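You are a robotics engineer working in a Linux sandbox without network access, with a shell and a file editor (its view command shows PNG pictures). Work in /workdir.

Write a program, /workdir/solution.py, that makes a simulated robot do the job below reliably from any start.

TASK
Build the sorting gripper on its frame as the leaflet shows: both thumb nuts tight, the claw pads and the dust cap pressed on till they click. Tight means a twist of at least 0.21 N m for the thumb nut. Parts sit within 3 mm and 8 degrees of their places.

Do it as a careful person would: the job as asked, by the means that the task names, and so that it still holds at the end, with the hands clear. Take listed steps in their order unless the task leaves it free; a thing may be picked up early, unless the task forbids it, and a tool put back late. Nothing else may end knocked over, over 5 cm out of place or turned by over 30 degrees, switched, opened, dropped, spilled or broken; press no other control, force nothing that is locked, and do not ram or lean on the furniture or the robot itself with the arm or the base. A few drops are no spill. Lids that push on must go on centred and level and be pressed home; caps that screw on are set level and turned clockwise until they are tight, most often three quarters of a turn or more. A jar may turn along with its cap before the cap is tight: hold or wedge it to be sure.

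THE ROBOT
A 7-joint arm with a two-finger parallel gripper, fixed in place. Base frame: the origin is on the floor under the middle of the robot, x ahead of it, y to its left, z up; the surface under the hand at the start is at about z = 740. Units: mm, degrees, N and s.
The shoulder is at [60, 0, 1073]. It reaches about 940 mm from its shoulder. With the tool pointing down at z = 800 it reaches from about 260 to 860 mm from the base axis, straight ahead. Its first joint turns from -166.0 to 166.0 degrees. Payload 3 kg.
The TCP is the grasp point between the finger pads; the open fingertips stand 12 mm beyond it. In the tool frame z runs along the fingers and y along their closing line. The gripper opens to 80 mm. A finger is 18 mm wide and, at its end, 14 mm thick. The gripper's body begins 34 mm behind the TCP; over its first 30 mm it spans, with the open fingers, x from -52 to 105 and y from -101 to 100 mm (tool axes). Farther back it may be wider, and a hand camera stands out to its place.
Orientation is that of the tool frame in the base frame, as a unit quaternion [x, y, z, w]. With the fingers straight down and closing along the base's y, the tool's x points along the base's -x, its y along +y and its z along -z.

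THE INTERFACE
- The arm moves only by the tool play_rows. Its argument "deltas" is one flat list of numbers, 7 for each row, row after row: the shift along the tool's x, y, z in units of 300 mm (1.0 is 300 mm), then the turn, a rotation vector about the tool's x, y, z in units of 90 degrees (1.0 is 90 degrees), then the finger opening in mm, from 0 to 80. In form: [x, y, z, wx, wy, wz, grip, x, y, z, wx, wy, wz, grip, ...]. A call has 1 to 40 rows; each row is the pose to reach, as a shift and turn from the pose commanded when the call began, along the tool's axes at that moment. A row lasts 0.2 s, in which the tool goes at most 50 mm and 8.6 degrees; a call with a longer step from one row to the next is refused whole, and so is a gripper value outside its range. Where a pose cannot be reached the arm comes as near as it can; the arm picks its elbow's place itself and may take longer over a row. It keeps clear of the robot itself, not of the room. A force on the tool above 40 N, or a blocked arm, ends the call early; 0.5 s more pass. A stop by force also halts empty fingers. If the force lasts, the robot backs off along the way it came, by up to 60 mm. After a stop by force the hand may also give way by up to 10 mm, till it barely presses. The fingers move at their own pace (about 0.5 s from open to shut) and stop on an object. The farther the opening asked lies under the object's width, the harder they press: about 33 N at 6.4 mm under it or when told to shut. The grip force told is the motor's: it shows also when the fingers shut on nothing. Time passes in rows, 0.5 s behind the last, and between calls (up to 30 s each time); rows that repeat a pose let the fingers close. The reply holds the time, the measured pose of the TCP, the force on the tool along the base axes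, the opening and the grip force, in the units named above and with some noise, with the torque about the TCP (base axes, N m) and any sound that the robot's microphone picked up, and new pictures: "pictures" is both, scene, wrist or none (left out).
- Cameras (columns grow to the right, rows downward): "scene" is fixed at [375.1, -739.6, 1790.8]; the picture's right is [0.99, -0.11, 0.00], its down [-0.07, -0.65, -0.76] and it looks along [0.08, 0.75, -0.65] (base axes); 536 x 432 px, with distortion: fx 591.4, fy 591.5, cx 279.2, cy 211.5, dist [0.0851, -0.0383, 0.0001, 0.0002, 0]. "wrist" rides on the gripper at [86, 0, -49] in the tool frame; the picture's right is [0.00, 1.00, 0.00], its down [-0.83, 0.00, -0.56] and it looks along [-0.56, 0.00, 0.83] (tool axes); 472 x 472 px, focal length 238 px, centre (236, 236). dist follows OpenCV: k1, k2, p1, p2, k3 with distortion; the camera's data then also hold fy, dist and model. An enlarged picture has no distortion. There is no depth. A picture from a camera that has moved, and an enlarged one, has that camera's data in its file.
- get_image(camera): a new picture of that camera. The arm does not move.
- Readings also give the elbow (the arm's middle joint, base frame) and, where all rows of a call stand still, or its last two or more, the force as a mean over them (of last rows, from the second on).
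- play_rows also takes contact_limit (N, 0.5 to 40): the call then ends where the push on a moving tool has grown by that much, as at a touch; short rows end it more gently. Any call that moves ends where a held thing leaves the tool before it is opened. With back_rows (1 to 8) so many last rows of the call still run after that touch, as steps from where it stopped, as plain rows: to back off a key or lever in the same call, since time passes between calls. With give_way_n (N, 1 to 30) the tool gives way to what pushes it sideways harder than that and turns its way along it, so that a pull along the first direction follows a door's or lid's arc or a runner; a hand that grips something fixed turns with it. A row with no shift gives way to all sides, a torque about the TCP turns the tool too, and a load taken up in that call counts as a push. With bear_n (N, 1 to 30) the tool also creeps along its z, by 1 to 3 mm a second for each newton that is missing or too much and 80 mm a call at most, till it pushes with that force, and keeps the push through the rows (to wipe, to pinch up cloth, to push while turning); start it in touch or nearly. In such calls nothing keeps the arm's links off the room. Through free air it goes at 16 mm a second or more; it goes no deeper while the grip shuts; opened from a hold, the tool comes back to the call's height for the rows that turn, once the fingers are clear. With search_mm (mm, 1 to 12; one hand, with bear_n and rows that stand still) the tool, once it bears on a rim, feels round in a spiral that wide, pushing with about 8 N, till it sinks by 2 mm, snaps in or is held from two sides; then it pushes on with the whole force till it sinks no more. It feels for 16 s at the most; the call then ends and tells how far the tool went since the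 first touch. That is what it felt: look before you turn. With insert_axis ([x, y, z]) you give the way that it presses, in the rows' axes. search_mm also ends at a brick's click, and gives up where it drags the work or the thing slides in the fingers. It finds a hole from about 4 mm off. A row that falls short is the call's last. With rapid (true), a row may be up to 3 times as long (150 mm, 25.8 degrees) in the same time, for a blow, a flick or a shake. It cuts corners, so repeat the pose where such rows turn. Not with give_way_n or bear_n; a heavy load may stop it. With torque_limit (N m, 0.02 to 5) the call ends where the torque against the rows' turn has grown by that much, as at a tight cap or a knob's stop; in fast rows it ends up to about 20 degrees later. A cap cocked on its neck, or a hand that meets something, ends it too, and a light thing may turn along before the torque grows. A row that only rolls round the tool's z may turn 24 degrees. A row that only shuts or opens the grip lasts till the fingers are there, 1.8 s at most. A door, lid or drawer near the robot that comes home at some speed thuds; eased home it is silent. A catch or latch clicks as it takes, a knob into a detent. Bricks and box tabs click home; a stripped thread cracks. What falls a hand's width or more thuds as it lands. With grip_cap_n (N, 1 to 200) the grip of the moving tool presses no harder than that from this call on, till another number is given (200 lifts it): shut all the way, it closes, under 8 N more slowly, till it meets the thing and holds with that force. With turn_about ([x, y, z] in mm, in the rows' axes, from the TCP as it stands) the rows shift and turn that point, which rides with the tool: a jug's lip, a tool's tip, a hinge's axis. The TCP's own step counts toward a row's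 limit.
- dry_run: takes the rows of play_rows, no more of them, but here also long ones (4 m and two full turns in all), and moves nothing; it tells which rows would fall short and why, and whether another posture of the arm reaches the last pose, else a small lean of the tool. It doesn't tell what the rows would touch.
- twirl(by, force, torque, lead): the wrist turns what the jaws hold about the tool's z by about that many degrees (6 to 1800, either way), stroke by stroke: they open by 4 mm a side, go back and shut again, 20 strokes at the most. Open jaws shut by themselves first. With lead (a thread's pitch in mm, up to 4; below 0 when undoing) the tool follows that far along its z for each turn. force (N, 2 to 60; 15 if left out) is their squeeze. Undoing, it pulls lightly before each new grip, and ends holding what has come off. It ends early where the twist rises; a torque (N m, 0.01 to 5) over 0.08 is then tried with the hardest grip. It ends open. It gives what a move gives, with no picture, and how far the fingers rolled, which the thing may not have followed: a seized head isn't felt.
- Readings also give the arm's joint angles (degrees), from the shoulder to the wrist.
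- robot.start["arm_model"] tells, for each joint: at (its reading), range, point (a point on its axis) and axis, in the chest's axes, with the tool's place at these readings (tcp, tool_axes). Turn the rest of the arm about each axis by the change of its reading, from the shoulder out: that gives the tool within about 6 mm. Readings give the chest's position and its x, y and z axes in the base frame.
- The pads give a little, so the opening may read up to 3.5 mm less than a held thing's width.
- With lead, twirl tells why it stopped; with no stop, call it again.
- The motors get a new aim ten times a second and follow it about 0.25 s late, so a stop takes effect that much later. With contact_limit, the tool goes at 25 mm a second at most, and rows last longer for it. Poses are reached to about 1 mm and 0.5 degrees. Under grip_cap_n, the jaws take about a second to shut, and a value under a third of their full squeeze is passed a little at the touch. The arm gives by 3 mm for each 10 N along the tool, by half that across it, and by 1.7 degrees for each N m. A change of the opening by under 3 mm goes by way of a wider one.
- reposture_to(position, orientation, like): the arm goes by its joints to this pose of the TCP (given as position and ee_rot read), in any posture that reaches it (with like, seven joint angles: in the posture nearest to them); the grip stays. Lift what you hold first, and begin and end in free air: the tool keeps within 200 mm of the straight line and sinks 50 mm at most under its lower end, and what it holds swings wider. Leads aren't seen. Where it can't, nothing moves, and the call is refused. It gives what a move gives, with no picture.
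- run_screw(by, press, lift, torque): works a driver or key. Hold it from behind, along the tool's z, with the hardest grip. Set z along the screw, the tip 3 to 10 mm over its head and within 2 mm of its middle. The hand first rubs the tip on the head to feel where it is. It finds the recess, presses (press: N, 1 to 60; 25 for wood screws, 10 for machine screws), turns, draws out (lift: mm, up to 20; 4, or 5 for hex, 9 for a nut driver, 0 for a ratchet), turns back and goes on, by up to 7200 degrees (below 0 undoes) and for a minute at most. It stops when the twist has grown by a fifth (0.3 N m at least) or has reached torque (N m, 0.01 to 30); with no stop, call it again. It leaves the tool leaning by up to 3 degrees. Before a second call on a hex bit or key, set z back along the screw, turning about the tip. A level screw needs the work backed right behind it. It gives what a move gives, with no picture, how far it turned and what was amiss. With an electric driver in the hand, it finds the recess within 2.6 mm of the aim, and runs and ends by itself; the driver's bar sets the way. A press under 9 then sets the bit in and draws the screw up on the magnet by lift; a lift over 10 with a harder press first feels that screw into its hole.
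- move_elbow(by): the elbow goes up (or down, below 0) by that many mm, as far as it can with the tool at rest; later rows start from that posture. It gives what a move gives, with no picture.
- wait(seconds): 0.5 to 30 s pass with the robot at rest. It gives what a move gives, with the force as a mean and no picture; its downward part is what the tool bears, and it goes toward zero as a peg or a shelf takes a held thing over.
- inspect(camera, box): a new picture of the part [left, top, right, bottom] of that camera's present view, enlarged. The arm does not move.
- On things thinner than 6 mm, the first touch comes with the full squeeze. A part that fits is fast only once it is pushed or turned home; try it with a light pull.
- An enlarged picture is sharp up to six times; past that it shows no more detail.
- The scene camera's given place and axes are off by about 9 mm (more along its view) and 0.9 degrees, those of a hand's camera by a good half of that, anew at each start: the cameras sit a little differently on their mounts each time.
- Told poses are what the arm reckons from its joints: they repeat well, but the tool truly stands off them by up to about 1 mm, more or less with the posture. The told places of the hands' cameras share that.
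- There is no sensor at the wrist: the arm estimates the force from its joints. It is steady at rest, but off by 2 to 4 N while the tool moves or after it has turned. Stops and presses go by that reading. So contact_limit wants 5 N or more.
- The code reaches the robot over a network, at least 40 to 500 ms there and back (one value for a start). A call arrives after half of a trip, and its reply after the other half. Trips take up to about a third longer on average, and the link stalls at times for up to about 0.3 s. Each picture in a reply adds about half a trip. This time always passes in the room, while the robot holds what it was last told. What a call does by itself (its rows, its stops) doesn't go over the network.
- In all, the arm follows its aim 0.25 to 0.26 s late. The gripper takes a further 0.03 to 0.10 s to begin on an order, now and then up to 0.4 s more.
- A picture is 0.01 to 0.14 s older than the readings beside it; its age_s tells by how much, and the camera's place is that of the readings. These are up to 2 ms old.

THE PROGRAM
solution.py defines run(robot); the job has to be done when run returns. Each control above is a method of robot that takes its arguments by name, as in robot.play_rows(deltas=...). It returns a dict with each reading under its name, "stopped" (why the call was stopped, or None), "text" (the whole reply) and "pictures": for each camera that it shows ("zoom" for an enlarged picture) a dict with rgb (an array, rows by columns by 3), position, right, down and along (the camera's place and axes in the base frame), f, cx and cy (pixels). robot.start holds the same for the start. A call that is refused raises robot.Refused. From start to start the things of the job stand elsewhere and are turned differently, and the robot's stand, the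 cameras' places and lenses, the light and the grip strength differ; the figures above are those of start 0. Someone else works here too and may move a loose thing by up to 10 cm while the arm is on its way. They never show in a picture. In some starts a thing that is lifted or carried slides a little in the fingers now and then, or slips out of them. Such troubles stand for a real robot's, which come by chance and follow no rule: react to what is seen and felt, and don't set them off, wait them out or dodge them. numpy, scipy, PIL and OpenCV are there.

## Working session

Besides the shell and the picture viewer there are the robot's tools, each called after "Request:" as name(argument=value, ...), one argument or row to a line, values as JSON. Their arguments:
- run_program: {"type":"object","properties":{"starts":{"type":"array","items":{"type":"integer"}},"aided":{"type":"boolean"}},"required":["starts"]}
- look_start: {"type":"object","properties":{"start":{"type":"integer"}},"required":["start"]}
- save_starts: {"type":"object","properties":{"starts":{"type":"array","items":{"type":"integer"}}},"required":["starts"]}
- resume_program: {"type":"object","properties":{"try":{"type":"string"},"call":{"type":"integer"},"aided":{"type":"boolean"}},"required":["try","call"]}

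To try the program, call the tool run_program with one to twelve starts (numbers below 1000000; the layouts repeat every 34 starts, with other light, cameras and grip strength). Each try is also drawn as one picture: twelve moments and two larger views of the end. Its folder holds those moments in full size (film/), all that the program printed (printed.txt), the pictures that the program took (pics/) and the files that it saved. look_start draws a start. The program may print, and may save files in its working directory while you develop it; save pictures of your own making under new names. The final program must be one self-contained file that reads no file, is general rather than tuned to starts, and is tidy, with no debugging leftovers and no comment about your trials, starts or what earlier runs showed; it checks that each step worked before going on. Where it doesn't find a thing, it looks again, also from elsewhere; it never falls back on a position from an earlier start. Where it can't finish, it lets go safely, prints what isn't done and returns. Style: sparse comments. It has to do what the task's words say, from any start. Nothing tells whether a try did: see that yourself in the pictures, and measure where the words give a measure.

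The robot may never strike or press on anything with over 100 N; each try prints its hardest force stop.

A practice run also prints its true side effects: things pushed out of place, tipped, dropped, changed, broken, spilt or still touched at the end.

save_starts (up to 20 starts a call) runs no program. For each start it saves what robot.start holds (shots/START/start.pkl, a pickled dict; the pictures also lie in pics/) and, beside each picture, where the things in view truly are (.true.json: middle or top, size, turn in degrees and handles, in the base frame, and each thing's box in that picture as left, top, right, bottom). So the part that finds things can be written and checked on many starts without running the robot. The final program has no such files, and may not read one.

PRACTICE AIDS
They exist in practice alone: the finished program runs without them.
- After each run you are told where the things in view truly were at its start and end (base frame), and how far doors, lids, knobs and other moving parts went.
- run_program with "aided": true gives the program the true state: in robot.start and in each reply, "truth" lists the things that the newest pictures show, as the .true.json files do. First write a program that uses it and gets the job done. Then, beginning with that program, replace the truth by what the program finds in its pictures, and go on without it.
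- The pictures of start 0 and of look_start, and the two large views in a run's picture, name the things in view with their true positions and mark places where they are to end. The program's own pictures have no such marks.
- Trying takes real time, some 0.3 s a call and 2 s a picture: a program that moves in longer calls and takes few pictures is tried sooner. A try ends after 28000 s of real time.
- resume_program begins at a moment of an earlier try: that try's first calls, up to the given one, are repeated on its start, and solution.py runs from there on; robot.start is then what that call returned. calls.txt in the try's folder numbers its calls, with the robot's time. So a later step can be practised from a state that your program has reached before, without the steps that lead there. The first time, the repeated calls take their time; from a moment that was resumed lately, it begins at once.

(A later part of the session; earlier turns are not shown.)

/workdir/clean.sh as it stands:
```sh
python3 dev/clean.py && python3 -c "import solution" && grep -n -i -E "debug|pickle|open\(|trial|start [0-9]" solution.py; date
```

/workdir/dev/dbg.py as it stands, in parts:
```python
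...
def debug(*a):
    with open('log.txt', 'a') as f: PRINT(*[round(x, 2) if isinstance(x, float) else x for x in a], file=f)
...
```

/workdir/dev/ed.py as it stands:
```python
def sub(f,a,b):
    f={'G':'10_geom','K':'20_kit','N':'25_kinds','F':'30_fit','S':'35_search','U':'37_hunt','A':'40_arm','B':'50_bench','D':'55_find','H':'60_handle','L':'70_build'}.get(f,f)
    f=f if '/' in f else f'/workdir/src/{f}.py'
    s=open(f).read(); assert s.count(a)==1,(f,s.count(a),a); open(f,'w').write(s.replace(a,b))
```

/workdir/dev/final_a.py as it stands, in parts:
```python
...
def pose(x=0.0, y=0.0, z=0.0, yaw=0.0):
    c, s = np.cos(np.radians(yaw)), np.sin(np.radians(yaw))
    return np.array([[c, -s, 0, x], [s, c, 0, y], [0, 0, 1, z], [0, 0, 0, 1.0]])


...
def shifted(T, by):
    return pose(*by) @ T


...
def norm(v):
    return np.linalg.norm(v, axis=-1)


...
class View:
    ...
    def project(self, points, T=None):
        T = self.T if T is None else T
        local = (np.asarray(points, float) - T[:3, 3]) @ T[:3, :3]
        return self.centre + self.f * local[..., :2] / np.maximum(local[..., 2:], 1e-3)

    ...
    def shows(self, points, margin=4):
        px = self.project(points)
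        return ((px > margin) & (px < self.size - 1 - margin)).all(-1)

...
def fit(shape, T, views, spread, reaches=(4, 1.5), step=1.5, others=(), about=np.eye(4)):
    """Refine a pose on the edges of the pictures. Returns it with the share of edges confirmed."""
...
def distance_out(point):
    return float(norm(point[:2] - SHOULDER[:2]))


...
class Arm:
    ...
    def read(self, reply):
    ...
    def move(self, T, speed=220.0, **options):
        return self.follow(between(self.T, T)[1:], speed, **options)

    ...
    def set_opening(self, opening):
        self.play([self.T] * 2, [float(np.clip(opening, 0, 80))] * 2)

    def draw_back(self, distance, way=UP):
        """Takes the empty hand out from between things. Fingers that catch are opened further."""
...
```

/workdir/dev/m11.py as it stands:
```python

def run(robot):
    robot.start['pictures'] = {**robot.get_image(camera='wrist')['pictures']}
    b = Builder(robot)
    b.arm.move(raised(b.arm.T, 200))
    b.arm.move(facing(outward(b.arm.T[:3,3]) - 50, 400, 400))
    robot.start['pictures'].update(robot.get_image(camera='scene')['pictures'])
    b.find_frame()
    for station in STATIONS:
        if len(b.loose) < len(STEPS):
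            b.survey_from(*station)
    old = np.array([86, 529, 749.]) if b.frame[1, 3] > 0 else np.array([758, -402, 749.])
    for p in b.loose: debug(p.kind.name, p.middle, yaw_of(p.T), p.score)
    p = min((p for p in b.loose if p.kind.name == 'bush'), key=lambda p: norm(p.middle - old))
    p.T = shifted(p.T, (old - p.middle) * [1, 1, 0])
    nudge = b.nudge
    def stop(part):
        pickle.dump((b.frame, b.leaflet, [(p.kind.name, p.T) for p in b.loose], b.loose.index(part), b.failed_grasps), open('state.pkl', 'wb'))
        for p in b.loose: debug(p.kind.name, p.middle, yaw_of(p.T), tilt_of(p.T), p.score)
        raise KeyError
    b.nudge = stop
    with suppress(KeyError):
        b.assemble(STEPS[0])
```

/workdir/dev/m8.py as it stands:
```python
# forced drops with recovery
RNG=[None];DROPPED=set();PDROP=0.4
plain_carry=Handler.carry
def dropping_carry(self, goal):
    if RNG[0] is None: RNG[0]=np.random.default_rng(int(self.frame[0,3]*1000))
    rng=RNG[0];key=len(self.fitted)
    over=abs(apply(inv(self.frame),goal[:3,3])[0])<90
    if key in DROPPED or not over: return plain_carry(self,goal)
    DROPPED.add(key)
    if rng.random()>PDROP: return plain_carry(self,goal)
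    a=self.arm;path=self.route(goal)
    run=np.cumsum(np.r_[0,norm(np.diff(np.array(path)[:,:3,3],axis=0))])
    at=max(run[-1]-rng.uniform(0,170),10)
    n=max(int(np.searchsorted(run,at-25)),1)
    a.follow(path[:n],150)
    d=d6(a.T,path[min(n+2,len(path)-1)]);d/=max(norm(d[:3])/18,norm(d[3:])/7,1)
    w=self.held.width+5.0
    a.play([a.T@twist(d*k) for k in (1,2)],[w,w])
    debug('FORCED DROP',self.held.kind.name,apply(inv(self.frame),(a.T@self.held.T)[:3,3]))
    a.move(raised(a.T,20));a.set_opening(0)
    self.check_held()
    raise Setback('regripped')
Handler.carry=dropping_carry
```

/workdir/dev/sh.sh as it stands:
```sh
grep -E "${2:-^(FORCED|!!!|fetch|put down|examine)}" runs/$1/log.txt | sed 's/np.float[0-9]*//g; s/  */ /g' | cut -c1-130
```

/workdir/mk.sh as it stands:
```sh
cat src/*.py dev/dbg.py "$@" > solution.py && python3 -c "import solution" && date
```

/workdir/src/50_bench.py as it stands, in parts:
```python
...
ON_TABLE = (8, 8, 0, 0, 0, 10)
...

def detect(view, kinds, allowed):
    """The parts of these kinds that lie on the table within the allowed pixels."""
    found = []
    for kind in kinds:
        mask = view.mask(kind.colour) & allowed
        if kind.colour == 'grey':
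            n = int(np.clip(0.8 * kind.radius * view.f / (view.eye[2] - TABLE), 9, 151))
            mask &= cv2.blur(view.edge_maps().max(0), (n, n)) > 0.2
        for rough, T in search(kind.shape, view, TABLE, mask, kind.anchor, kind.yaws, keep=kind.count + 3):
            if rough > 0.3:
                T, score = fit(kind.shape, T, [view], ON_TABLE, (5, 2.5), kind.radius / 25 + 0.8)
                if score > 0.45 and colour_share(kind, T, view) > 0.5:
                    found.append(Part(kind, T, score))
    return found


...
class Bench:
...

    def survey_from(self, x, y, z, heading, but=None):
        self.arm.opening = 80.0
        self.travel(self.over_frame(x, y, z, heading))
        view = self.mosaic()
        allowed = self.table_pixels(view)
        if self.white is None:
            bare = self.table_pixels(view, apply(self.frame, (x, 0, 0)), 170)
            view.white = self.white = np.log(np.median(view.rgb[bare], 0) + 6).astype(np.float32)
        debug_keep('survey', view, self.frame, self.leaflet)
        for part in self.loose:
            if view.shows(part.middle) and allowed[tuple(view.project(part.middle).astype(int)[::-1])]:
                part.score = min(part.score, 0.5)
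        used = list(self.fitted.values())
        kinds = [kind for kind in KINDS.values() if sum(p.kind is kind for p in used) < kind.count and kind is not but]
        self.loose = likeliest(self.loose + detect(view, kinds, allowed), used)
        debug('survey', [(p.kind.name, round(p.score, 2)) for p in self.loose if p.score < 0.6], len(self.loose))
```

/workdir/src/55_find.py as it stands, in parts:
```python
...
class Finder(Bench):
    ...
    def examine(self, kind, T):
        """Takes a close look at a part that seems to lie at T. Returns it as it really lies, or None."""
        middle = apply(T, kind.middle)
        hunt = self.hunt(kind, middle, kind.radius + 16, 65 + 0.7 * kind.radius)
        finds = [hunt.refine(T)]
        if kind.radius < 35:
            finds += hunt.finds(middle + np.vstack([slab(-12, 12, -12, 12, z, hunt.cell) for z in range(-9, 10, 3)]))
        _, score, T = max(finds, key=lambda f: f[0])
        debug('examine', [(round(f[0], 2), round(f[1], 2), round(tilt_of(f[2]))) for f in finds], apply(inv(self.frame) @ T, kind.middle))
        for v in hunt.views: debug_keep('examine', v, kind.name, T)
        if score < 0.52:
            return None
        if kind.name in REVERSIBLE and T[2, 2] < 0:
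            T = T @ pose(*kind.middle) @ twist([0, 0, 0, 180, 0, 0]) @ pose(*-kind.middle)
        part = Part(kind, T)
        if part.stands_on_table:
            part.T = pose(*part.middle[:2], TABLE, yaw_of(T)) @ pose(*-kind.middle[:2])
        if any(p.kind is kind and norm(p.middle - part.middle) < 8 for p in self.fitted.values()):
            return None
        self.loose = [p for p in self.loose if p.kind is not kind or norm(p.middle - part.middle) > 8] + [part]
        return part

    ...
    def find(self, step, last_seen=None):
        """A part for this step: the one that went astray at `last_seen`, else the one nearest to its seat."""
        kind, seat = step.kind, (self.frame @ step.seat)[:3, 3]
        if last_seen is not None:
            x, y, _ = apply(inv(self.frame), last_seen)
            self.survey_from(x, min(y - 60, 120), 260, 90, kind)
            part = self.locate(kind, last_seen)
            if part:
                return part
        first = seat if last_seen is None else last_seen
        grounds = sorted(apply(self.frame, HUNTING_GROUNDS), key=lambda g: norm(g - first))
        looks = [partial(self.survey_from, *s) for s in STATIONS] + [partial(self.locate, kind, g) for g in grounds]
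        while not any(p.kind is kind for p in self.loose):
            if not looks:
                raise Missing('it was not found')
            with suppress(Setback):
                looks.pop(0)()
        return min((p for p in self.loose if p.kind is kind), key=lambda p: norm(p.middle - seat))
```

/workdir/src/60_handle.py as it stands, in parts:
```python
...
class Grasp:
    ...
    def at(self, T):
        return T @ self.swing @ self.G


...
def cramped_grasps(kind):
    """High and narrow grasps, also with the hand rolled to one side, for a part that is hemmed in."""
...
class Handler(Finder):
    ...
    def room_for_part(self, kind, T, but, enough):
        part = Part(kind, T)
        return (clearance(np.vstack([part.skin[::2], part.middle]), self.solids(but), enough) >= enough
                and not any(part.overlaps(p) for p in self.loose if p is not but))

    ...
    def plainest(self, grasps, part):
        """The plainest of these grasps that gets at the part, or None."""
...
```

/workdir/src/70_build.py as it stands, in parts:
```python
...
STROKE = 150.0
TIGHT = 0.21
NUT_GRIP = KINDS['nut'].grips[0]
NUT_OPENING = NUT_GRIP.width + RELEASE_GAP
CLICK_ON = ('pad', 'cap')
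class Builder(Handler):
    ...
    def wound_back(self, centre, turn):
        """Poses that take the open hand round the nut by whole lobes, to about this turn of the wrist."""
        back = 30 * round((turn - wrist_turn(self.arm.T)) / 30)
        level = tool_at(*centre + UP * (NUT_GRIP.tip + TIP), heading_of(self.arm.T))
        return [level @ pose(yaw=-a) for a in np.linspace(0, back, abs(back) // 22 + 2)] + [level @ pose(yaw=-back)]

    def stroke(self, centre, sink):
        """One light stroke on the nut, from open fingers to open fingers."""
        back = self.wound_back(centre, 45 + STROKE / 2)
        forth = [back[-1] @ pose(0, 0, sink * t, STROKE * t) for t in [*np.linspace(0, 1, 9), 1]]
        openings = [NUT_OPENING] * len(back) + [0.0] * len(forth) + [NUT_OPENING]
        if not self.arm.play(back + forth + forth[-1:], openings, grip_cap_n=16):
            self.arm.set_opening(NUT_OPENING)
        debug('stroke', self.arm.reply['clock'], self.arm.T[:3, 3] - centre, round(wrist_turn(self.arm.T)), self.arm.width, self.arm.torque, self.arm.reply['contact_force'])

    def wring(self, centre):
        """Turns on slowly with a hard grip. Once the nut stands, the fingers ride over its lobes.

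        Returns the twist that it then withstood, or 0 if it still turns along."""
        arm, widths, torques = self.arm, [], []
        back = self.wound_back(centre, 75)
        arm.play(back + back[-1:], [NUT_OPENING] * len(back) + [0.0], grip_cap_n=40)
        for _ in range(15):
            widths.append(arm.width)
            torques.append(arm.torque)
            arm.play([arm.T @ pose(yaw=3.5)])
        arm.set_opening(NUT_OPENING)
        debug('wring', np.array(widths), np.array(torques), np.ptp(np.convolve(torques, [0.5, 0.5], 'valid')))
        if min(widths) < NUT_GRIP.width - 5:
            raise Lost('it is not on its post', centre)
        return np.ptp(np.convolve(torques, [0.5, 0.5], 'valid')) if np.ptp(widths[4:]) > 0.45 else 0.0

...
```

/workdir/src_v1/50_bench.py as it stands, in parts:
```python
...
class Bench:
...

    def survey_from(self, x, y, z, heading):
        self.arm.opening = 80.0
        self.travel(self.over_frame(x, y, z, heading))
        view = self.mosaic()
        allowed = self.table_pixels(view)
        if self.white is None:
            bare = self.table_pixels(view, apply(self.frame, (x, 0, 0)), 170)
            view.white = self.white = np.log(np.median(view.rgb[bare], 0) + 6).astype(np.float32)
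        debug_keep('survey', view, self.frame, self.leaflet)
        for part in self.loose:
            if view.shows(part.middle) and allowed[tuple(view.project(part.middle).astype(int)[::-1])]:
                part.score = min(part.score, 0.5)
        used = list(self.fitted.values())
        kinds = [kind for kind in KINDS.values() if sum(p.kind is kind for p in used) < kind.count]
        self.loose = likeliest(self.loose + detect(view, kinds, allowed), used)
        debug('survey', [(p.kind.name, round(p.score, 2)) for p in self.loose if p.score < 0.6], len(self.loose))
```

```bash
cd /workdir && python3 - <<'E'
exec(open('dev/ed.py').read())
sub('B', "    def survey_from(self, x, y, z, heading, but=None):", "    def survey_from(self, x, y, z, heading):")
sub('B', """            if view.shows(part.middle) and allowed[tuple(view.project(part.middle).astype(int)[::-1])]:
                part.score = min(part.score, 0.5)
""", """            in_sight = view.shows(part.middle) and allowed[tuple(view.project(part.middle).astype(int)[::-1])]
            if in_sight and fit_on_table(part.kind, part.T, view)[1] < 0.35:
                part.score = 0.35
""")
sub('B', "sum(p.kind is kind for p in used) < kind.count and kind is not but]", "sum(p.kind is kind for p in used) < kind.count]")
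sub('B', "def detect(view, kinds, allowed):", """def fit_on_table(kind, T, view):
    return fit(kind.shape, T, [view], ON_TABLE, (5, 2.5), kind.radius / 25 + 0.8)


def detect(view, kinds, allowed):""")
sub('B', "                T, score = fit(kind.shape, T, [view], ON_TABLE, (5, 2.5), kind.radius / 25 + 0.8)\n", "                T, score = fit_on_table(kind, T, view)\n")
sub('D', """        self.loose = [p for p in self.loose if p.kind is not kind or norm(p.middle - part.middle) > 8] + [part]
""", """        self.loose = [p for p in self.loose if p.kind.colour != kind.colour or norm(p.middle - part.middle) > 12]
        self.loose.append(part)
""")
sub('D', """            self.survey_from(x, min(y - 60, 120), 260, 90, kind)
""", """            twins = [p for p in self.loose if p.kind is kind]
            self.survey_from(x, min(y - 60, 120), 260, 90)
            self.loose = twins + [p for p in self.loose if p.kind is not kind]
""")
E
sh mk.sh dev/m11.py
```

```text
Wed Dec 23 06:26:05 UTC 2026
```

Request:
resume_program(
  try="028_start113",
  call=32,
)

```text
start 113: the program ran to its end; ended at 321 s after 81 calls; force stops 0; side effects: none; picture: runs/032_start113/film.png
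truly, at the start (base frame, mm): flanged bush middle [86.0, 529.0, 749.0], turned 61.0 degrees; left claw middle [212.0, 653.0, 755.0], turned 122.0 degrees; drive link middle [746.0, 361.0, 745.0], turned 151.0 degrees; post spacer middle [57.0, 697.0, 749.0], turned -142.0 degrees; flanged bush middle [427.0, 271.0, 749.0], turned 117.0 degrees; right claw middle [556.0, 458.0, 755.0], turned 135.0 degrees; drive link middle [594.0, 86.0, 745.0], turned -115.0 degrees; post spacer middle [-50.0, 683.0, 749.0], turned -39.0 degrees; drive yoke middle [553.0, 593.0, 755.0], turned 142.0 degrees; cover plate middle [-6.0, 818.0, 754.0], turned -123.0 degrees; claw pad middle [621.0, 214.0, 749.0], turned -82.0 degrees; thumb nut middle [610.0, 368.0, 748.0], turned 46.0 degrees; claw pad middle [389.0, 222.0, 749.0], turned -39.0 degrees; thumb nut middle [414.0, 342.0, 748.0], turned -10.0 degrees; dust cap middle [333.0, 361.0, 748.0], turned -72.0 degrees
truly, at the end (base frame, mm): flanged bush middle [294.0, 562.0, 775.0], turned -28.0 degrees; left claw middle [212.0, 653.0, 755.0], turned 122.0 degrees; drive link middle [746.0, 361.0, 745.0], turned 151.0 degrees; post spacer middle [57.0, 697.0, 749.0], turned -142.0 degrees; flanged bush middle [427.0, 271.0, 749.0], turned 117.0 degrees; right claw middle [556.0, 458.0, 755.0], turned 135.0 degrees; drive link middle [594.0, 86.0, 745.0], turned -115.0 degrees; post spacer middle [-50.0, 683.0, 749.0], turned -39.0 degrees; drive yoke middle [553.0, 593.0, 755.0], turned 142.0 degrees; cover plate middle [-6.0, 818.0, 754.0], turned -123.0 degrees; claw pad middle [389.0, 222.0, 749.0], turned -39.0 degrees; thumb nut middle [414.0, 342.0, 748.0], turned -10.0 degrees; dust cap middle [333.0, 361.0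, 748.0], turned -72.0 degrees; leaflet middle [530.0, 845.0, 873.0], turned -55.0 degrees
left bush: it is not where it was
```

Request:
resume_program(
  try="028_start133",
  call=32,
)

```text
start 133: the program ran to its end; ended at 343 s after 95 calls; force stops 0; side effects: none; picture: runs/033_start133/film.png
truly, at the start (base frame, mm): flanged bush middle [758.0, -402.0, 749.0], turned 109.0 degrees; left claw middle [662.0, 23.0, 755.0], turned 139.0 degrees; drive link middle [464.0, -679.0, 745.0], turned 49.0 degrees; post spacer middle [789.0, -330.0, 749.0], turned 96.0 degrees; flanged bush middle [578.0, -555.0, 749.0], turned 50.0 degrees; right claw middle [425.0, -450.0, 755.0], turned -138.0 degrees; drive link middle [405.0, -527.0, 745.0], turned 139.0 degrees; post spacer middle [729.0, -207.0, 749.0], turned -151.0 degrees; drive yoke middle [204.0, -743.0, 755.0], turned 97.0 degrees; cover plate middle [924.0, -159.0, 754.0], turned 138.0 degrees; claw pad middle [275.0, -460.0, 749.0], turned 20.0 degrees; thumb nut middle [515.0, -604.0, 748.0], turned -166.0 degrees; claw pad middle [346.0, -601.0, 749.0], turned -57.0 degrees; thumb nut middle [302.0, -309.0, 748.0], turned -1.0 degrees; dust cap middle [199.0, -466.0, 748.0], turned -13.0 degrees
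truly, at the end (base frame, mm): flanged bush middle [563.0, -293.0, 775.0], turned 63.0 degrees; left claw middle [662.0, 23.0, 755.0], turned 139.0 degrees; post spacer middle [789.0, -330.0, 749.0], turned 96.0 degrees; flanged bush middle [578.0, -555.0, 749.0], turned 50.0 degrees; right claw middle [425.0, -450.0, 755.0], turned -138.0 degrees; post spacer middle [729.0, -207.0, 749.0], turned -151.0 degrees; drive yoke middle [204.0, -743.0, 755.0], turned 97.0 degrees; cover plate middle [924.0, -159.0, 754.0], turned 138.0 degrees; thumb nut middle [515.0, -604.0, 748.0], turned -166.0 degrees; claw pad middle [346.0, -601.0, 749.0], turned -57.0 degrees; thumb nut middle [302.0, -309.0, 748.0], turned -1.0 degrees; leaflet middle [725.0, -641.0, 873.0], turned -137.0 degrees
left bush: it is not where it was
```

```bash
cd /workdir && cat > dev/m12.py <<'E'

# by light: believed places shifted / rolled grasps / forced drops
plain_assemble = Builder.assemble
plain_best, plain_fetch = Handler.best_grasp, Handler.fetching_grasp
FORCE = [False]; MODE = []
def best(self, *a, **k): return None if FORCE[0] else plain_best(self, *a, **k)
def fetch(self, part):
    if FORCE[0]:
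        FORCE[0] = False
        roll = RNG[0].choice([7, 14])
        g = self.plainest([(c, g) for c, g in cramped_grasps(part.kind) if abs(g.at(part.T)[2, 1]) > np.sin(np.radians(roll))], part)
        debug('FORCED ROLL', roll, bool(g))
        if g: return g
    return plain_fetch(self, part)
Handler.best_grasp, Handler.fetching_grasp = best, fetch
def stress(self, step):
    global PDROP
    if RNG[0] is None: RNG[0] = np.random.default_rng(int(self.frame[0, 3] * 1000))
    rng = RNG[0]; u = rng.random(); PDROP = 0
    c = [p for p in self.loose if p.kind is step.kind]
    if c and u < 0.3:
        p = min(c, key=lambda p: norm(p.middle - (self.frame @ step.seat)[:3, 3])); T = p.T
        for _ in range(50):
            p.T = shifted(T, pose(yaw=rng.uniform(0, 360))[:3, 0] * rng.uniform(15, 100))
            if self.room_for_part(p.kind, p.T, p, 10) and distance_out(p.middle) < 860: break
        else: p.T = T
        debug('FORCED MOVE', step.name, (p.T - T)[:2, 3])
    elif u < 0.42: FORCE[0] = True
    elif u < 0.62: PDROP = 1
    plain_assemble(self, step)
Builder.assemble = stress
E
sh mk.sh dev/m8.py dev/m12.py
```

```text
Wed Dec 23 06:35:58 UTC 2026
```

Request:
run_program(
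  starts=[5,12,13,14,16,17,18,20],
  aided=true,
)

```text
start 5: the program ran to its end; ended at 2003 s after 855 calls; force stops 0; side effects: none; picture: runs/034_start5/film.png
truly, at the start (base frame, mm): flanged bush middle [486.0, 684.0, 749.0], turned -126.0 degrees; left claw middle [344.0, 588.0, 755.0], turned -60.0 degrees; drive link middle [675.0, 216.0, 745.0], turned -44.0 degrees; post spacer middle [194.0, 492.0, 749.0], turned -19.0 degrees; flanged bush middle [734.0, 264.0, 749.0], turned -56.0 degrees; right claw middle [604.0, 328.0, 755.0], turned -42.0 degrees; drive link middle [652.0, 23.0, 745.0], turned 124.0 degrees; post spacer middle [106.0, 707.0, 749.0], turned 112.0 degrees; drive yoke middle [818.0, 124.0, 755.0], turned -25.0 degrees; cover plate middle [252.0, 781.0, 754.0], turned 94.0 degrees; claw pad middle [586.0, 188.0, 749.0], turned -107.0 degrees; thumb nut middle [735.0, 447.0, 748.0], turned -12.0 degrees; claw pad middle [755.0, 201.0, 749.0], turned -26.0 degrees; thumb nut middle [839.0, 242.0, 748.0], turned -157.0 degrees; dust cap middle [761.0, 322.0, 748.0], turned 102.0 degrees
truly, at the end (base frame, mm): left claw middle [384.0, 457.0, 784.0], turned -45.0 degrees; drive link middle [477.0, 538.0, 788.0], turned -4.0 degrees; right claw middle [457.0, 383.0, 784.0], turned -45.0 degrees; cover plate middle [501.0, 501.0, 815.0], turned -45.0 degrees; claw pad middle [344.0, 401.0, 780.0], turned -46.0 degrees; thumb nut middle [435.0, 492.0, 815.0], turned 42.0 degrees; claw pad middle [401.0, 344.0, 780.0], turned -45.0 degrees; thumb nut middle [491.0, 435.0, 815.0], turned -48.0 degrees; dust cap middle [577.0, 578.0, 815.0], turned 99.0 degrees
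right bush: it is not where it was
right bush: it slipped out of the fingers
left claw: it is not where it was
left claw: it slipped out of the fingers
left claw: it slipped out of the fingers
right claw: it is not where it was
left link: it is not where it was
right link: it slipped out of the fingers
right nut: it is not where it was
left pad: it is not where it was
right pad: it is not where it was
The gripper is built.

start 12: the program ran to its end; ended at 1447 s after 772 calls; force stops 0; side effects: none; picture: runs/034_start12/film.png
truly, at the start (base frame, mm): flanged bush middle [245.0, 794.0, 749.0], turned -112.0 degrees; left claw middle [80.0, 617.0, 755.0], turned -44.0 degrees; drive link middle [624.0, 134.0, 745.0], turned 128.0 degrees; post spacer middle [159.0, 604.0, 749.0], turned -16.0 degrees; flanged bush middle [476.0, 594.0, 749.0], turned -158.0 degrees; right claw middle [362.0, 401.0, 755.0], turned -50.0 degrees; drive link middle [540.0, 239.0, 745.0], turned -43.0 degrees; post spacer middle [219.0, 661.0, 749.0], turned 97.0 degrees; drive yoke middle [448.0, 109.0, 755.0], turned 41.0 degrees; cover plate middle [57.0, 802.0, 754.0], turned -38.0 degrees; claw pad middle [234.0, 314.0, 749.0], turned 17.0 degrees; thumb nut middle [553.0, 554.0, 748.0], turned 24.0 degrees; claw pad middle [437.0, 236.0, 749.0], turned 104.0 degrees; thumb nut middle [641.0, 444.0, 748.0], turned -85.0 degrees; dust cap middle [408.0, 326.0, 748.0], turned -7.0 degrees
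truly, at the end (base frame, mm): left claw middle [171.0, 528.0, 784.0], turned -45.0 degrees; drive link middle [326.0, 546.0, 788.0], turned -86.0 degrees; post spacer middle [223.0, 562.0, 792.0], turned -88.0 degrees; right claw middle [245.0, 454.0, 784.0], turned -45.0 degrees; drive link middle [264.0, 609.0, 788.0], turned -5.0 degrees; cover plate middle [288.0, 571.0, 815.0], turned -45.0 degrees; claw pad middle [132.0, 472.0, 780.0], turned -45.0 degrees; thumb nut middle [223.0, 562.0, 815.0], turned 107.0 degrees; claw pad middle [189.0, 415.0, 780.0], turned 135.0 degrees; thumb nut middle [279.0, 506.0, 815.0], turned 15.0 degrees; dust cap middle [365.0, 649.0, 815.0], turned -27.0 degrees
right bush: it is not where it was
left link: it is not where it was
right link: it slipped out of the fingers
right spacer: it slipped out of the fingers
cap: it is not where it was
left pad: it is not where it was
right pad: it is not where it was
The gripper is built.

start 13: the program ran to its end; ended at 1872 s after 857 calls; force stops 1, the hardest at 40 N; side effects: none; picture: runs/034_start13/film.png
truly, at the start (base frame, mm): flanged bush middle [515.0, 394.0, 749.0], turned -27.0 degrees; left claw middle [155.0, 480.0, 755.0], turned -40.0 degrees; drive link middle [589.0, 280.0, 745.0], turned 127.0 degrees; post spacer middle [77.0, 574.0, 749.0], turned -22.0 degrees; flanged bush middle [707.0, 228.0, 749.0], turned -76.0 degrees; right claw middle [430.0, 264.0, 755.0], turned -43.0 degrees; drive link middle [718.0, 126.0, 745.0], turned -158.0 degrees; post spacer middle [-35.0, 652.0, 749.0], turned -59.0 degrees; drive yoke middle [394.0, 107.0, 755.0], turned 105.0 degrees; cover plate middle [175.0, 740.0, 754.0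], turned 179.0 degrees; claw pad middle [646.0, -12.0, 749.0], turned 103.0 degrees; thumb nut middle [616.0, 69.0, 748.0], turned 160.0 degrees; claw pad middle [491.0, 6.0, 749.0], turned -9.0 degrees; thumb nut middle [489.0, 116.0, 748.0], turned 69.0 degrees; dust cap middle [495.0, 196.0, 748.0], turned -43.0 degrees; leaflet middle [629.0, 573.0, 873.0], turned -59.0 degrees
truly, at the end (base frame, mm): left claw middle [242.0, 387.0, 784.0], turned -45.0 degrees; drive link middle [335.0, 468.0, 788.0], turned -5.0 degrees; right claw middle [316.0, 313.0, 784.0], turned -45.0 degrees; cover plate middle [359.0, 430.0, 815.0], turned -44.0 degrees; claw pad middle [261.0, 273.0, 780.0], turned 134.0 degrees; thumb nut middle [350.0, 364.0, 815.0], turned -103.0 degrees; claw pad middle [203.0, 331.0, 780.0], turned 135.0 degrees; thumb nut middle [293.0, 421.0, 815.0], turned -160.0 degrees; dust cap middle [436.0, 507.0, 815.0], turned -48.0 degrees
left bush: it is not where it was
left claw: it slipped out of the fingers
yoke: it slipped out of the fingers
cover: it slipped out of the fingers
left nut: it slipped out of the fingers
left pad: it slipped out of the fingers
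left pad: it slipped out of the fingers
right pad: it slipped out of the fingers
The gripper is built.

start 14: the program ran to its end; ended at 1725 s after 855 calls; force stops 0; side effects: none; picture: runs/034_start14/film.png
truly, at the start (base frame, mm): flanged bush middle [184.0, 671.0, 749.0], turned 122.0 degrees; left claw middle [278.0, 623.0, 755.0], turned -40.0 degrees; drive link middle [817.0, 272.0, 745.0], turned 6.0 degrees; post spacer middle [207.0, 473.0, 749.0], turned -44.0 degrees; flanged bush middle [704.0, 446.0, 749.0], turned -105.0 degrees; right claw middle [552.0, 346.0, 755.0], turned -32.0 degrees; drive link middle [718.0, 371.0, 745.0], turned -138.0 degrees; post spacer middle [359.0, 582.0, 749.0], turned -46.0 degrees; drive yoke middle [576.0, -10.0, 755.0], turned -18.0 degrees; cover plate middle [11.0, 713.0, 754.0], turned 60.0 degrees; claw pad middle [571.0, 121.0, 749.0], turned 132.0 degrees; thumb nut middle [705.0, -6.0, 748.0], turned 132.0 degrees; claw pad middle [629.0, 108.0, 749.0], turned -37.0 degrees; thumb nut middle [428.0, 247.0, 748.0], turned -150.0 degrees; dust cap middle [344.0, 211.0, 748.0], turned 78.0 degrees
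truly, at the end (base frame, mm): left claw middle [278.0, 422.0, 784.0], turned -46.0 degrees; drive link middle [432.0, 440.0, 788.0], turned -86.0 degrees; right claw middle [350.0, 348.0, 784.0], turned -45.0 degrees; cover plate middle [394.0, 465.0, 815.0], turned -45.0 degrees; claw pad middle [238.0, 367.0, 780.0], turned 135.0 degrees; thumb nut middle [385.0, 400.0, 815.0], turned -132.0 degrees; claw pad middle [294.0, 309.0, 780.0], turned -45.0 degrees; thumb nut middle [329.0, 456.0, 815.0], turned 80.0 degrees; dust cap middle [472.0, 542.0, 815.0], turned 66.0 degrees
right bush: it slipped out of the fingers
left claw: it slipped out of the fingers
yoke: it is not where it was
right link: it slipped out of the fingers
right link: it slipped out of the fingers
left spacer: it slipped out of the fingers
right spacer: it is not where it was
cover: it is not where it was
left nut: it slipped out of the fingers
cap: it slipped out of the fingers
left pad: it is not where it was
The gripper is built.

start 16: the program ran to its end; ended at 1640 s after 772 calls; force stops 0; side effects: none; picture: runs/034_start16/film.png
truly, at the start (base frame, mm): flanged bush middle [245.0, 544.0, 749.0], turned -171.0 degrees; left claw middle [221.0, 612.0, 755.0], turned -45.0 degrees; drive link middle [671.0, 245.0, 745.0], turned -57.0 degrees; post spacer middle [13.0, 718.0, 749.0], turned 153.0 degrees; flanged bush middle [451.0, 436.0, 749.0], turned -168.0 degrees; right claw middle [471.0, 357.0, 755.0], turned -44.0 degrees; drive link middle [626.0, 497.0, 745.0], turned 166.0 degrees; post spacer middle [75.0, 524.0, 749.0], turned 29.0 degrees; drive yoke middle [524.0, 204.0, 755.0], turned -141.0 degrees; cover plate middle [235.0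, 791.0, 754.0], turned 45.0 degrees; claw pad middle [762.0, 381.0, 749.0], turned 22.0 degrees; thumb nut middle [455.0, 166.0, 748.0], turned 103.0 degrees; claw pad middle [660.0, 350.0, 749.0], turned 62.0 degrees; thumb nut middle [728.0, 287.0, 748.0], turned 111.0 degrees; dust cap middle [512.0, 307.0, 748.0], turned 42.0 degrees
truly, at the end (base frame, mm): left claw middle [277.0, 492.0, 784.0], turned -45.0 degrees; drive link middle [433.0, 511.0, 788.0], turned -85.0 degrees; right claw middle [351.0, 420.0, 784.0], turned -45.0 degrees; cover plate middle [394.0, 536.0, 815.0], turned -44.0 degrees; claw pad middle [295.0, 380.0, 780.0], turned -46.0 degrees; thumb nut middle [329.0, 527.0, 815.0], turned -128.0 degrees; claw pad middle [237.0, 436.0, 780.0], turned 135.0 degrees; thumb nut middle [385.0, 470.0, 815.0], turned -130.0 degrees; dust cap middle [472.0, 613.0, 814.0], turned 28.0 degrees
left claw: it is not where it was
yoke: it is not where it was
left link: it is not where it was
right spacer: it slipped out of the fingers
cover: it is not where it was
right nut: it is not where it was
left pad: it is not where it was
right pad: it slipped out of the fingers
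The gripper is built.

start 17: the program ran to its end; ended at 1326 s after 680 calls; force stops 0; side effects: none; picture: runs/034_start17/film.png
truly, at the start (base frame, mm): flanged bush middle [251.0, 660.0, 749.0], turned 180.0 degrees; left claw middle [100.0, 553.0, 755.0], turned -38.0 degrees; drive link middle [435.0, 119.0, 745.0], turned 77.0 degrees; post spacer middle [14.0, 650.0, 749.0], turned -146.0 degrees; flanged bush middle [455.0, 454.0, 749.0], turned -46.0 degrees; right claw middle [393.0, 321.0, 755.0], turned 28.0 degrees; drive link middle [701.0, 464.0, 745.0], turned -94.0 degrees; post spacer middle [252.0, 767.0, 749.0], turned -178.0 degrees; drive yoke middle [340.0, 193.0, 755.0], turned -147.0 degrees; cover plate middle [69.0, 840.0, 754.0], turned -22.0 degrees; claw pad middle [671.0, 120.0, 749.0], turned -145.0 degrees; thumb nut middle [744.0, 273.0, 748.0], turned 103.0 degrees; claw pad middle [542.0, 405.0, 749.0], turned -84.0 degrees; thumb nut middle [541.0, 120.0, 748.0], turned 89.0 degrees; dust cap middle [605.0, 288.0, 748.0], turned -62.0 degrees; leaflet middle [537.0, 732.0, 873.0], turned -35.0 degrees
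truly, at the end (base frame, mm): left claw middle [207.0, 492.0, 784.0], turned -45.0 degrees; drive link middle [361.0, 512.0, 788.0], turned 94.0 degrees; right claw middle [280.0, 419.0, 784.0], turned -44.0 degrees; drive link middle [299.0, 574.0, 788.0], turned 176.0 degrees; cover plate middle [323.0, 536.0, 815.0], turned -45.0 degrees; claw pad middle [225.0, 379.0, 780.0], turned -45.0 degrees; thumb nut middle [315.0, 470.0, 815.0], turned -130.0 degrees; claw pad middle [167.0, 437.0, 780.0], turned -45.0 degrees; thumb nut middle [258.0, 527.0, 815.0], turned -161.0 degrees; dust cap middle [401.0, 613.0, 815.0], turned -69.0 degrees; leaflet middle [537.0, 732.0, 873.0], turned -35.0 degrees
right bush: it is not where it was
right bush: it slipped out of the fingers
left link: it is not where it was
right spacer: it is not where it was
right spacer: it slipped out of the fingers
right nut: it slipped out of the fingers
right pad: it slipped out of the fingers
The gripper is built.

start 18: the program ran to its end; ended at 1915 s after 873 calls; force stops 0; side effects: none; picture: runs/034_start18/film.png
truly, at the start (base frame, mm): flanged bush middle [408.0, 600.0, 749.0], turned 71.0 degrees; left claw middle [259.0, 571.0, 755.0], turned -53.0 degrees; drive link middle [759.0, 325.0, 745.0], turned 12.0 degrees; post spacer middle [117.0, 590.0, 749.0], turned 134.0 degrees; flanged bush middle [652.0, 394.0, 749.0], turned 132.0 degrees; right claw middle [498.0, 206.0, 755.0], turned 135.0 degrees; drive link middle [692.0, 263.0, 745.0], turned 142.0 degrees; post spacer middle [-37.0, 586.0, 749.0], turned -132.0 degrees; drive yoke middle [712.0, 444.0, 755.0], turned 38.0 degrees; cover plate middle [204.0, 737.0, 754.0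], turned 141.0 degrees; claw pad middle [617.0, 90.0, 749.0], turned -80.0 degrees; thumb nut middle [608.0, 349.0, 748.0], turned -139.0 degrees; claw pad middle [775.0, 223.0, 749.0], turned -36.0 degrees; thumb nut middle [655.0, 149.0, 748.0], turned 27.0 degrees; dust cap middle [392.0, 199.0, 748.0], turned 27.0 degrees
truly, at the end (base frame, mm): left claw middle [313.0, 386.0, 784.0], turned -45.0 degrees; drive link middle [406.0, 468.0, 788.0], turned -4.0 degrees; right claw middle [385.0, 313.0, 784.0], turned -45.0 degrees; cover plate middle [429.0, 430.0, 815.0], turned -45.0 degrees; claw pad middle [273.0, 330.0, 780.0], turned -45.0 degrees; thumb nut middle [364.0, 421.0, 815.0], turned -73.0 degrees; claw pad middle [330.0, 273.0, 780.0], turned -45.0 degrees; thumb nut middle [421.0, 364.0, 815.0], turned 132.0 degrees; dust cap middle [507.0, 507.0, 815.0], turned 24.0 degrees
left bush: it slipped out of the fingers
right bush: it slipped out of the fingers
left claw: it is not where it was
right link: it is not where it was
right link: the fingers missed it
left spacer: it is not where it was
right spacer: it slipped out of the fingers
cover: it is not where it was
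right nut: it slipped out of the fingers
cap: it slipped out of the fingers
right pad: it is not where it was
The gripper is built.

start 20: the program ran to its end; ended at 2126 s after 905 calls; force stops 0; side effects: none; picture: runs/034_start20/film.png
truly, at the start (base frame, mm): flanged bush middle [281.0, 774.0, 749.0], turned -178.0 degrees; left claw middle [295.0, 595.0, 755.0], turned -37.0 degrees; drive link middle [694.0, 275.0, 745.0], turned 76.0 degrees; post spacer middle [181.0, 472.0, 749.0], turned 43.0 degrees; flanged bush middle [609.0, 488.0, 749.0], turned -178.0 degrees; right claw middle [506.0, 328.0, 755.0], turned -45.0 degrees; drive link middle [690.0, 396.0, 745.0], turned -153.0 degrees; post spacer middle [35.0, 764.0, 749.0], turned -16.0 degrees; drive yoke middle [568.0, 278.0, 755.0], turned 57.0 degrees; cover plate middle [85.0, 622.0, 754.0], turned 53.0 degrees; claw pad middle [523.0, 76.0, 749.0], turned -20.0 degrees; thumb nut middle [593.0, 168.0, 748.0], turned -40.0 degrees; claw pad middle [413.0, 326.0, 749.0], turned -40.0 degrees; thumb nut middle [541.0, 215.0, 748.0], turned -130.0 degrees; dust cap middle [763.0, 240.0, 748.0], turned 36.0 degrees
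truly, at the end (base frame, mm): left claw middle [312.0, 458.0, 784.0], turned -45.0 degrees; drive link middle [468.0, 476.0, 788.0], turned 94.0 degrees; post spacer middle [364.0, 491.0, 792.0], turned -24.0 degrees; right claw middle [385.0, 383.0, 784.0], turned -45.0 degrees; cover plate middle [430.0, 500.0, 815.0], turned -45.0 degrees; claw pad middle [330.0, 343.0, 780.0], turned -45.0 degrees; thumb nut middle [421.0, 435.0, 815.0], turned 16.0 degrees; claw pad middle [273.0, 402.0, 780.0], turned -46.0 degrees; thumb nut middle [364.0, 492.0, 815.0], turned -12.0 degrees; dust cap middle [507.0, 578.0, 815.0], turned 46.0 degrees
left bush: it is not where it was
right bush: it is not where it was
right claw: it is not where it was
left link: it is not where it was
right link: it is not where it was
left spacer: it slipped out of the fingers
right spacer: it is not where it was
right nut: it slipped out of the fingers
cap: it is not where it was
The gripper is built.
```

```bash
cd /workdir && grep -B5 -A3 "passed its limit" runs/034_start13/log.txt | sed 's/np.float[0-9]*//g; s/  */ /g' | cut -c1-170; echo; grep -h -c "FORCED ROLL.*True" runs/034*/log.txt | tr '\n' ' '; echo; grep -h -E "^wring" runs/034*/log.txt runs/029*/log.txt | awk '{print $NF}' | tr '\n' ' '; for d in runs/034*; do echo -n "$(grep -c -i -E "snap|click" $d/log.txt)/$(grep -c '^pull' $d/log.txt) "; done; echo; grep -h "^placed" runs/034*/log.txt runs/029*/log.txt | awk '{print $2}' | sort -n | head -5 | tr '\n' ' '
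```

```text
stroke 1174.0 [-0.41 0.15 14.37] -31 38.7 0.06 [1.5, -1.2, 1.6]
stroke 1179.9 [ 0.29 -0.55 14.19] -31 38.7 0.28 [0.0, -0.9, 2.5]
stroke 1185.8 [ 0.39 0.45 14.7 ] -31 38.7 -0.01 [0.7, -0.9, 2.3]
stroke 1191.5 [-0.11 0.05 14.4 ] -31 38.7 0.01 [0.5, -0.3, 2.3]
stroke 1197.4 [-0.41 0.35 14.1 ] -31 39.3 0.04 [1.1, 0.1, 3.0]
 ~ 1200.5 ['stopped in row 9: the force on the tool passed its limit at 40 N (the readings are from after the stop)'] [-0.2, 0.4, -0.1]
wring [38.4 31.5 31.6 31.7 31.6 31.5 31.1 30.8 30.9 31.2 31.5 31.6 31.7 31.6 31.3] [ 0.03 0.18 0.15 0.23 0.16 0.11 -0.05 -0.01 0.46 0.48 0.32 0.33 0.32 0.37 0.15] 0.5
placed 0.92 [-0.16 1.27 0.79 -0.1 -0.24 4.55]
===== right nut 1222.3 [36.8, 9.3, 23.4, 141.2, -7.7, 30.5, -31.2]

2 2 1 1 0 0 3 0 
0.32 0.24 0.6 0.5 0.28 0.18 0.32 0.32 0.47 0.24 0.3 0.29 0.46 0.26 0.44 0.09 0.34 0.36 0.17 0.55 0.63 0.26 0.24 0.37 0.31 3/2 3/2 3/2 3/2 3/2 3/2 3/2 3/2 
0.75 0.76 0.76 0.77 0.78 
```

```bash
cd /workdir && grep -E " 119[0-9]\.[0-9] s| 120[0-1]\.[0-9] s" runs/034_start13/calls.txt; grep calibrated runs/034_start13/log.txt; python3 - <<'E'
exec(open('dev/ed.py').read())
sub('L', """        arm.play(back + back[-1:], [NUT_OPENING] * len(back) + [0.0], grip_cap_n=40)
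""", """        arm.play(back + back[-1:], [NUT_OPENING] * len(back) + [0.0], grip_cap_n=LIGHT_GRIP)
        arm.play([arm.T] * 2, grip_cap_n=HARD_GRIP)
""")
sub('L', "openings, grip_cap_n=16):", "openings, grip_cap_n=LIGHT_GRIP):")
sub('L', "TIGHT = 0.21\n", "TIGHT = 0.21\nLIGHT_GRIP, HARD_GRIP = 16, 40\n")
E
cat > dev/m13.py <<'E'

def run(robot):
    global LIGHT_GRIP
    b = Builder(robot); a = b.arm
    centre = a.T[:3, 3] - [-0.41, 0.35, 14.1]
    play = a.play
    def noisy(*x, **k):
        r = play(*x, **k)
        if k: debug('cap', k, a.width, a.reply['grip_force'], a.reply['contact_force'], r)
        return r
    a.play = noisy
    for LIGHT_GRIP in (16, 16, 16, 40, 40):
        a.move(a.T @ pose(yaw=60))
        b.wring(centre)
    a.play = play
    for cap in (16, 40):
        stops = 0
        for i in range(24):
            back = b.wound_back(centre + [0.8 * np.cos(i), 0.8 * np.sin(i), 0], 75 if i % 2 else -40)
            stops += not a.play(back + back[-1:], [NUT_OPENING] * len(back) + [0.0], grip_cap_n=cap)
            a.set_opening(NUT_OPENING)
        debug('stops', cap, stops)
    a.draw_back(55)
E
sh mk.sh dev/m13.py
```

```text
522 1191.5 s play_rows
523 1197.4 s play_rows
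524 1200.5 s play_rows
calibrated 0.81 [320.86 392.42 740.  ] -44.73 [-2.52 -5.65 -1.83] [-0.08  0.68 -0.08]
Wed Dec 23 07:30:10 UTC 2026
```

Request:
resume_program(
  try="034_start13",
  call=523,
)

```text
start 13: the program ran to its end; ended at 1565 s after 193 calls; force stops 2, the hardest at 40 N; side effects: none; picture: runs/035_start13/film.png
truly, at the start (base frame, mm): flanged bush middle [515.0, 394.0, 749.0], turned -27.0 degrees; left claw middle [155.0, 480.0, 755.0], turned -40.0 degrees; drive link middle [589.0, 280.0, 745.0], turned 127.0 degrees; post spacer middle [77.0, 574.0, 749.0], turned -22.0 degrees; flanged bush middle [707.0, 228.0, 749.0], turned -76.0 degrees; right claw middle [430.0, 264.0, 755.0], turned -43.0 degrees; drive link middle [718.0, 126.0, 745.0], turned -158.0 degrees; post spacer middle [-35.0, 652.0, 749.0], turned -59.0 degrees; drive yoke middle [394.0, 107.0, 755.0], turned 105.0 degrees; cover plate middle [175.0, 740.0, 754.0], turned 179.0 degrees; claw pad middle [646.0, -12.0, 749.0], turned 103.0 degrees; thumb nut middle [616.0, 69.0, 748.0], turned 160.0 degrees; claw pad middle [491.0, 6.0, 749.0], turned -9.0 degrees; thumb nut middle [489.0, 116.0, 748.0], turned 69.0 degrees; dust cap middle [495.0, 196.0, 748.0], turned -43.0 degrees; leaflet middle [629.0, 573.0, 873.0], turned -59.0 degrees
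truly, at the end (base frame, mm): left claw middle [243.0, 387.0, 784.0], turned -45.0 degrees; drive link middle [335.0, 468.0, 788.0], turned -5.0 degrees; right claw middle [316.0, 312.0, 784.0], turned -45.0 degrees; drive link middle [398.0, 405.0, 788.0], turned -85.0 degrees; post spacer middle [350.0, 365.0, 792.0], turned -128.0 degrees; drive yoke middle [382.0, 452.0, 784.0], turned 135.0 degrees; cover plate middle [359.0, 430.0, 815.0], turned -44.0 degrees; claw pad middle [646.0, -12.0, 749.0], turned 103.0 degrees; thumb nut middle [616.0, 69.0, 748.0], turned 160.0 degrees; claw pad middle [491.0, 6.0, 749.0], turned -9.0 degrees; thumb nut middle [293.0, 421.0, 815.0], turned -163.0 degrees; dust cap middle [495.0, 196.0, 748.0], turned -43.0 degrees; leaflet middle [629.0, 573.0, 873.0], turned -59.0 degrees
```

```bash
cd /workdir && cat runs/035_start13/log.txt | sed 's/np.float[0-9]*//g; s/  */ /g' | cut -c1-200
```

```text
cap {'grip_cap_n': 16} 31.3 13.4 [-0.9, -0.1, -0.1] True
cap {'grip_cap_n': 40} 31.2 21.8 [-1.2, -0.9, 0.5] True
wring [31.2 31.5 31.6 31.7 31.6 31.5 31.1 30.8 30.9 31.2 31.5 31.6 31.7 31.6 31.5] [0.18 0.2 0.2 0.16 0.24 0.16 0.24 0.21 0.46 0.43 0.31 0.25 0.12 0.07 0.08] 0.37
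cap {'grip_cap_n': 16} 31.1 13.2 [-0.5, -0.4, -1.6] True
cap {'grip_cap_n': 40} 30.9 22.2 [-0.8, -0.6, -0.3] True
wring [30.9 30.8 30.9 31.3 31.5 31.7 31.6 31.5 31.3 30.9 30.8 31.1 31.5 31.6 31.7] [-0.09 0.23 0.29 0.07 0.07 0.15 0.07 0.05 0.11 0.06 0.38 0.24 0.27 0.28 0.32] 0.25
cap {'grip_cap_n': 16} 31.7 12.9 [-0.4, -0.2, 0.1] True
cap {'grip_cap_n': 40} 31.6 21.9 [-0.7, 1.2, 0.0] True
wring [31.6 31.5 31.2 30.8 30.8 31.2 31.5 31.6 31.7 31.6 31.5 31.1 30.8 30.9 31.3] [-0.16 -0.02 -0.04 -0.14 0.19 0.31 0.12 0.05 0.24 0.18 0.15 0.12 0.12 0.44 0.29] 0.46
cap {'grip_cap_n': 40} 31.5 22.6 [-2.6, -0.8, 0.0] True
cap {'grip_cap_n': 40} 31.5 21.9 [-3.3, -2.8, 0.4] True
wring [31.5 31.7 31.7 31.6 31.3 30.9 30.8 30.9 31.5 31.6 31.7 31.6 31.5 31.2 30.8] [ 0.04 0.12 0.07 0.01 0.07 0.15 0.33 0.31 0.2 0.1 0.22 0.17 0.08 -0.03 -0.06] 0.36
 ~ 1304.1 ['stopped in row 9: the force on the tool passed its limit at 40 N (the readings are from after the stop)'] [-0.7, 0.1, -1.1]
cap {'grip_cap_n': 40} 30.8 22.6 [-0.7, 0.1, -1.1] False
cap {'grip_cap_n': 40} 30.8 21.6 [0.2, 0.7, -1.6] True
wring [30.8 31.2 31.5 31.6 31.7 31.6 31.5 31.1 30.8 30.9 31.3 31.5 31.6 31.7 31.5] [ 0.19 0.3 0.26 0.11 0.16 0.05 0.05 -0.02 0.16 0.28 0.35 0.24 0.14 0.09 0.04] 0.3
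stops 16 0
 ~ 1523.2 ['stopped in row 9: the force on the tool passed its limit at 40 N (the readings are from after the stop)'] [-0.4, -0.9, 0.5]
stops 40 1
```

```bash
cd /workdir && cat > dev/m13.py <<'E'

def run(robot):
    b = Builder(robot); a = b.arm
    centre = a.T[:3, 3] - [-0.41, 0.35, 14.1]
    def angle(tag):
        t = robot.get_image(camera='wrist')['truth']
        t = t if isinstance(t, list) else sum(t.values(), [])
        debug(tag, [(x['centre'], x['yaw']) for x in t if 'nut' in x['name'] and x['centre'][2] > 790])
    angle('before')
    b.wring(centre)
    angle('wrung')
    for torque in (0.21, 0.25, 0.3):
        r = robot.twirl(by=40, force=60, torque=torque, lead=1.5)
        a.read(r)
        angle(f'twirl {torque}')
E
sh mk.sh dev/m13.py
```

```text
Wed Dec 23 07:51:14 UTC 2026
```

Request:
resume_program(
  try="034_start13",
  call=523,
  aided=true,
)

```text
start 13: the program ran to its end; ended at 1254 s after 26 calls; force stops 0; side effects: none; picture: runs/036_start13/film.png
truly, at the start (base frame, mm): flanged bush middle [515.0, 394.0, 749.0], turned -27.0 degrees; left claw middle [155.0, 480.0, 755.0], turned -40.0 degrees; drive link middle [589.0, 280.0, 745.0], turned 127.0 degrees; post spacer middle [77.0, 574.0, 749.0], turned -22.0 degrees; flanged bush middle [707.0, 228.0, 749.0], turned -76.0 degrees; right claw middle [430.0, 264.0, 755.0], turned -43.0 degrees; drive link middle [718.0, 126.0, 745.0], turned -158.0 degrees; post spacer middle [-35.0, 652.0, 749.0], turned -59.0 degrees; drive yoke middle [394.0, 107.0, 755.0], turned 105.0 degrees; cover plate middle [175.0, 740.0, 754.0], turned 179.0 degrees; claw pad middle [646.0, -12.0, 749.0], turned 103.0 degrees; thumb nut middle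 [616.0, 69.0, 748.0], turned 160.0 degrees; claw pad middle [491.0, 6.0, 749.0], turned -9.0 degrees; thumb nut middle [489.0, 116.0, 748.0], turned 69.0 degrees; dust cap middle [495.0, 196.0, 748.0], turned -43.0 degrees; leaflet middle [629.0, 573.0, 873.0], turned -59.0 degrees
truly, at the end (base frame, mm): left claw middle [243.0, 387.0, 784.0], turned -45.0 degrees; drive link middle [335.0, 468.0, 788.0], turned -5.0 degrees; post spacer middle [294.0, 421.0, 792.0], turned -82.0 degrees; flanged bush middle [350.0, 364.0, 775.0], turned -66.0 degrees; right claw middle [316.0, 313.0, 784.0], turned -45.0 degrees; post spacer middle [350.0, 365.0, 792.0], turned -128.0 degrees; cover plate middle [359.0, 430.0, 815.0], turned -44.0 degrees; claw pad middle [646.0, -12.0, 749.0], turned 103.0 degrees; thumb nut middle [616.0, 69.0, 748.0], turned 160.0 degrees; claw pad middle [491.0, 6.0, 749.0], turned -9.0 degrees; thumb nut middle [293.0, 421.0, 815.0], turned -161.0 degrees; leaflet middle [629.0, 573.0, 873.0], turned -59.0 degrees
```

```bash
cd /workdir && cat runs/036_start13/log.txt | sed 's/np.float[0-9]*//g; s/  */ /g' | cut -c1-330
```

```text
before [([293.0, 421.0, 815.0], -160.0)]
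wring [31.2 31.5 31.6 31.7 31.6 31.5 31.1 30.8 30.9 31.3 31.5 31.6 31.7 31.6 31.3] [-0.08 0.19 0.12 0.07 0.03 0.08 0.07 0.03 0.38 0.29 0.37 0.41 0.33 0.11 0.11] 0.34
wrung [([293.0, 421.0, 815.0], -161.0)]
 ~ 1233.0 ['fingers rolled: 2.0', 'strokes: 2', 'stopped: the twist at the wrist rose to the torque asked for'] [-0.4, 0.5, -0.2]
twirl 0.21 [([293.0, 421.0, 815.0], -161.0)]
 ~ 1239.5 ['fingers rolled: 40.0', 'strokes: 1'] [1.3, -0.6, 0.5]
twirl 0.25 [([293.0, 421.0, 815.0], -161.0)]
 ~ 1253.5 ['fingers rolled: 21.0', 'strokes: 2', 'stopped: the twist at the wrist rose to the torque asked for'] [1.9, 0.4, 1.2]
twirl 0.3 [([293.0, 421.0, 815.0], -161.0)]
```

```bash
cd /workdir && sh clean.sh && cp solution.py dev/final_b.py
```

```text
unused def __call__
1925 lines; longest 120 ; over 120: 0
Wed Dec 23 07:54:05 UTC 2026
```

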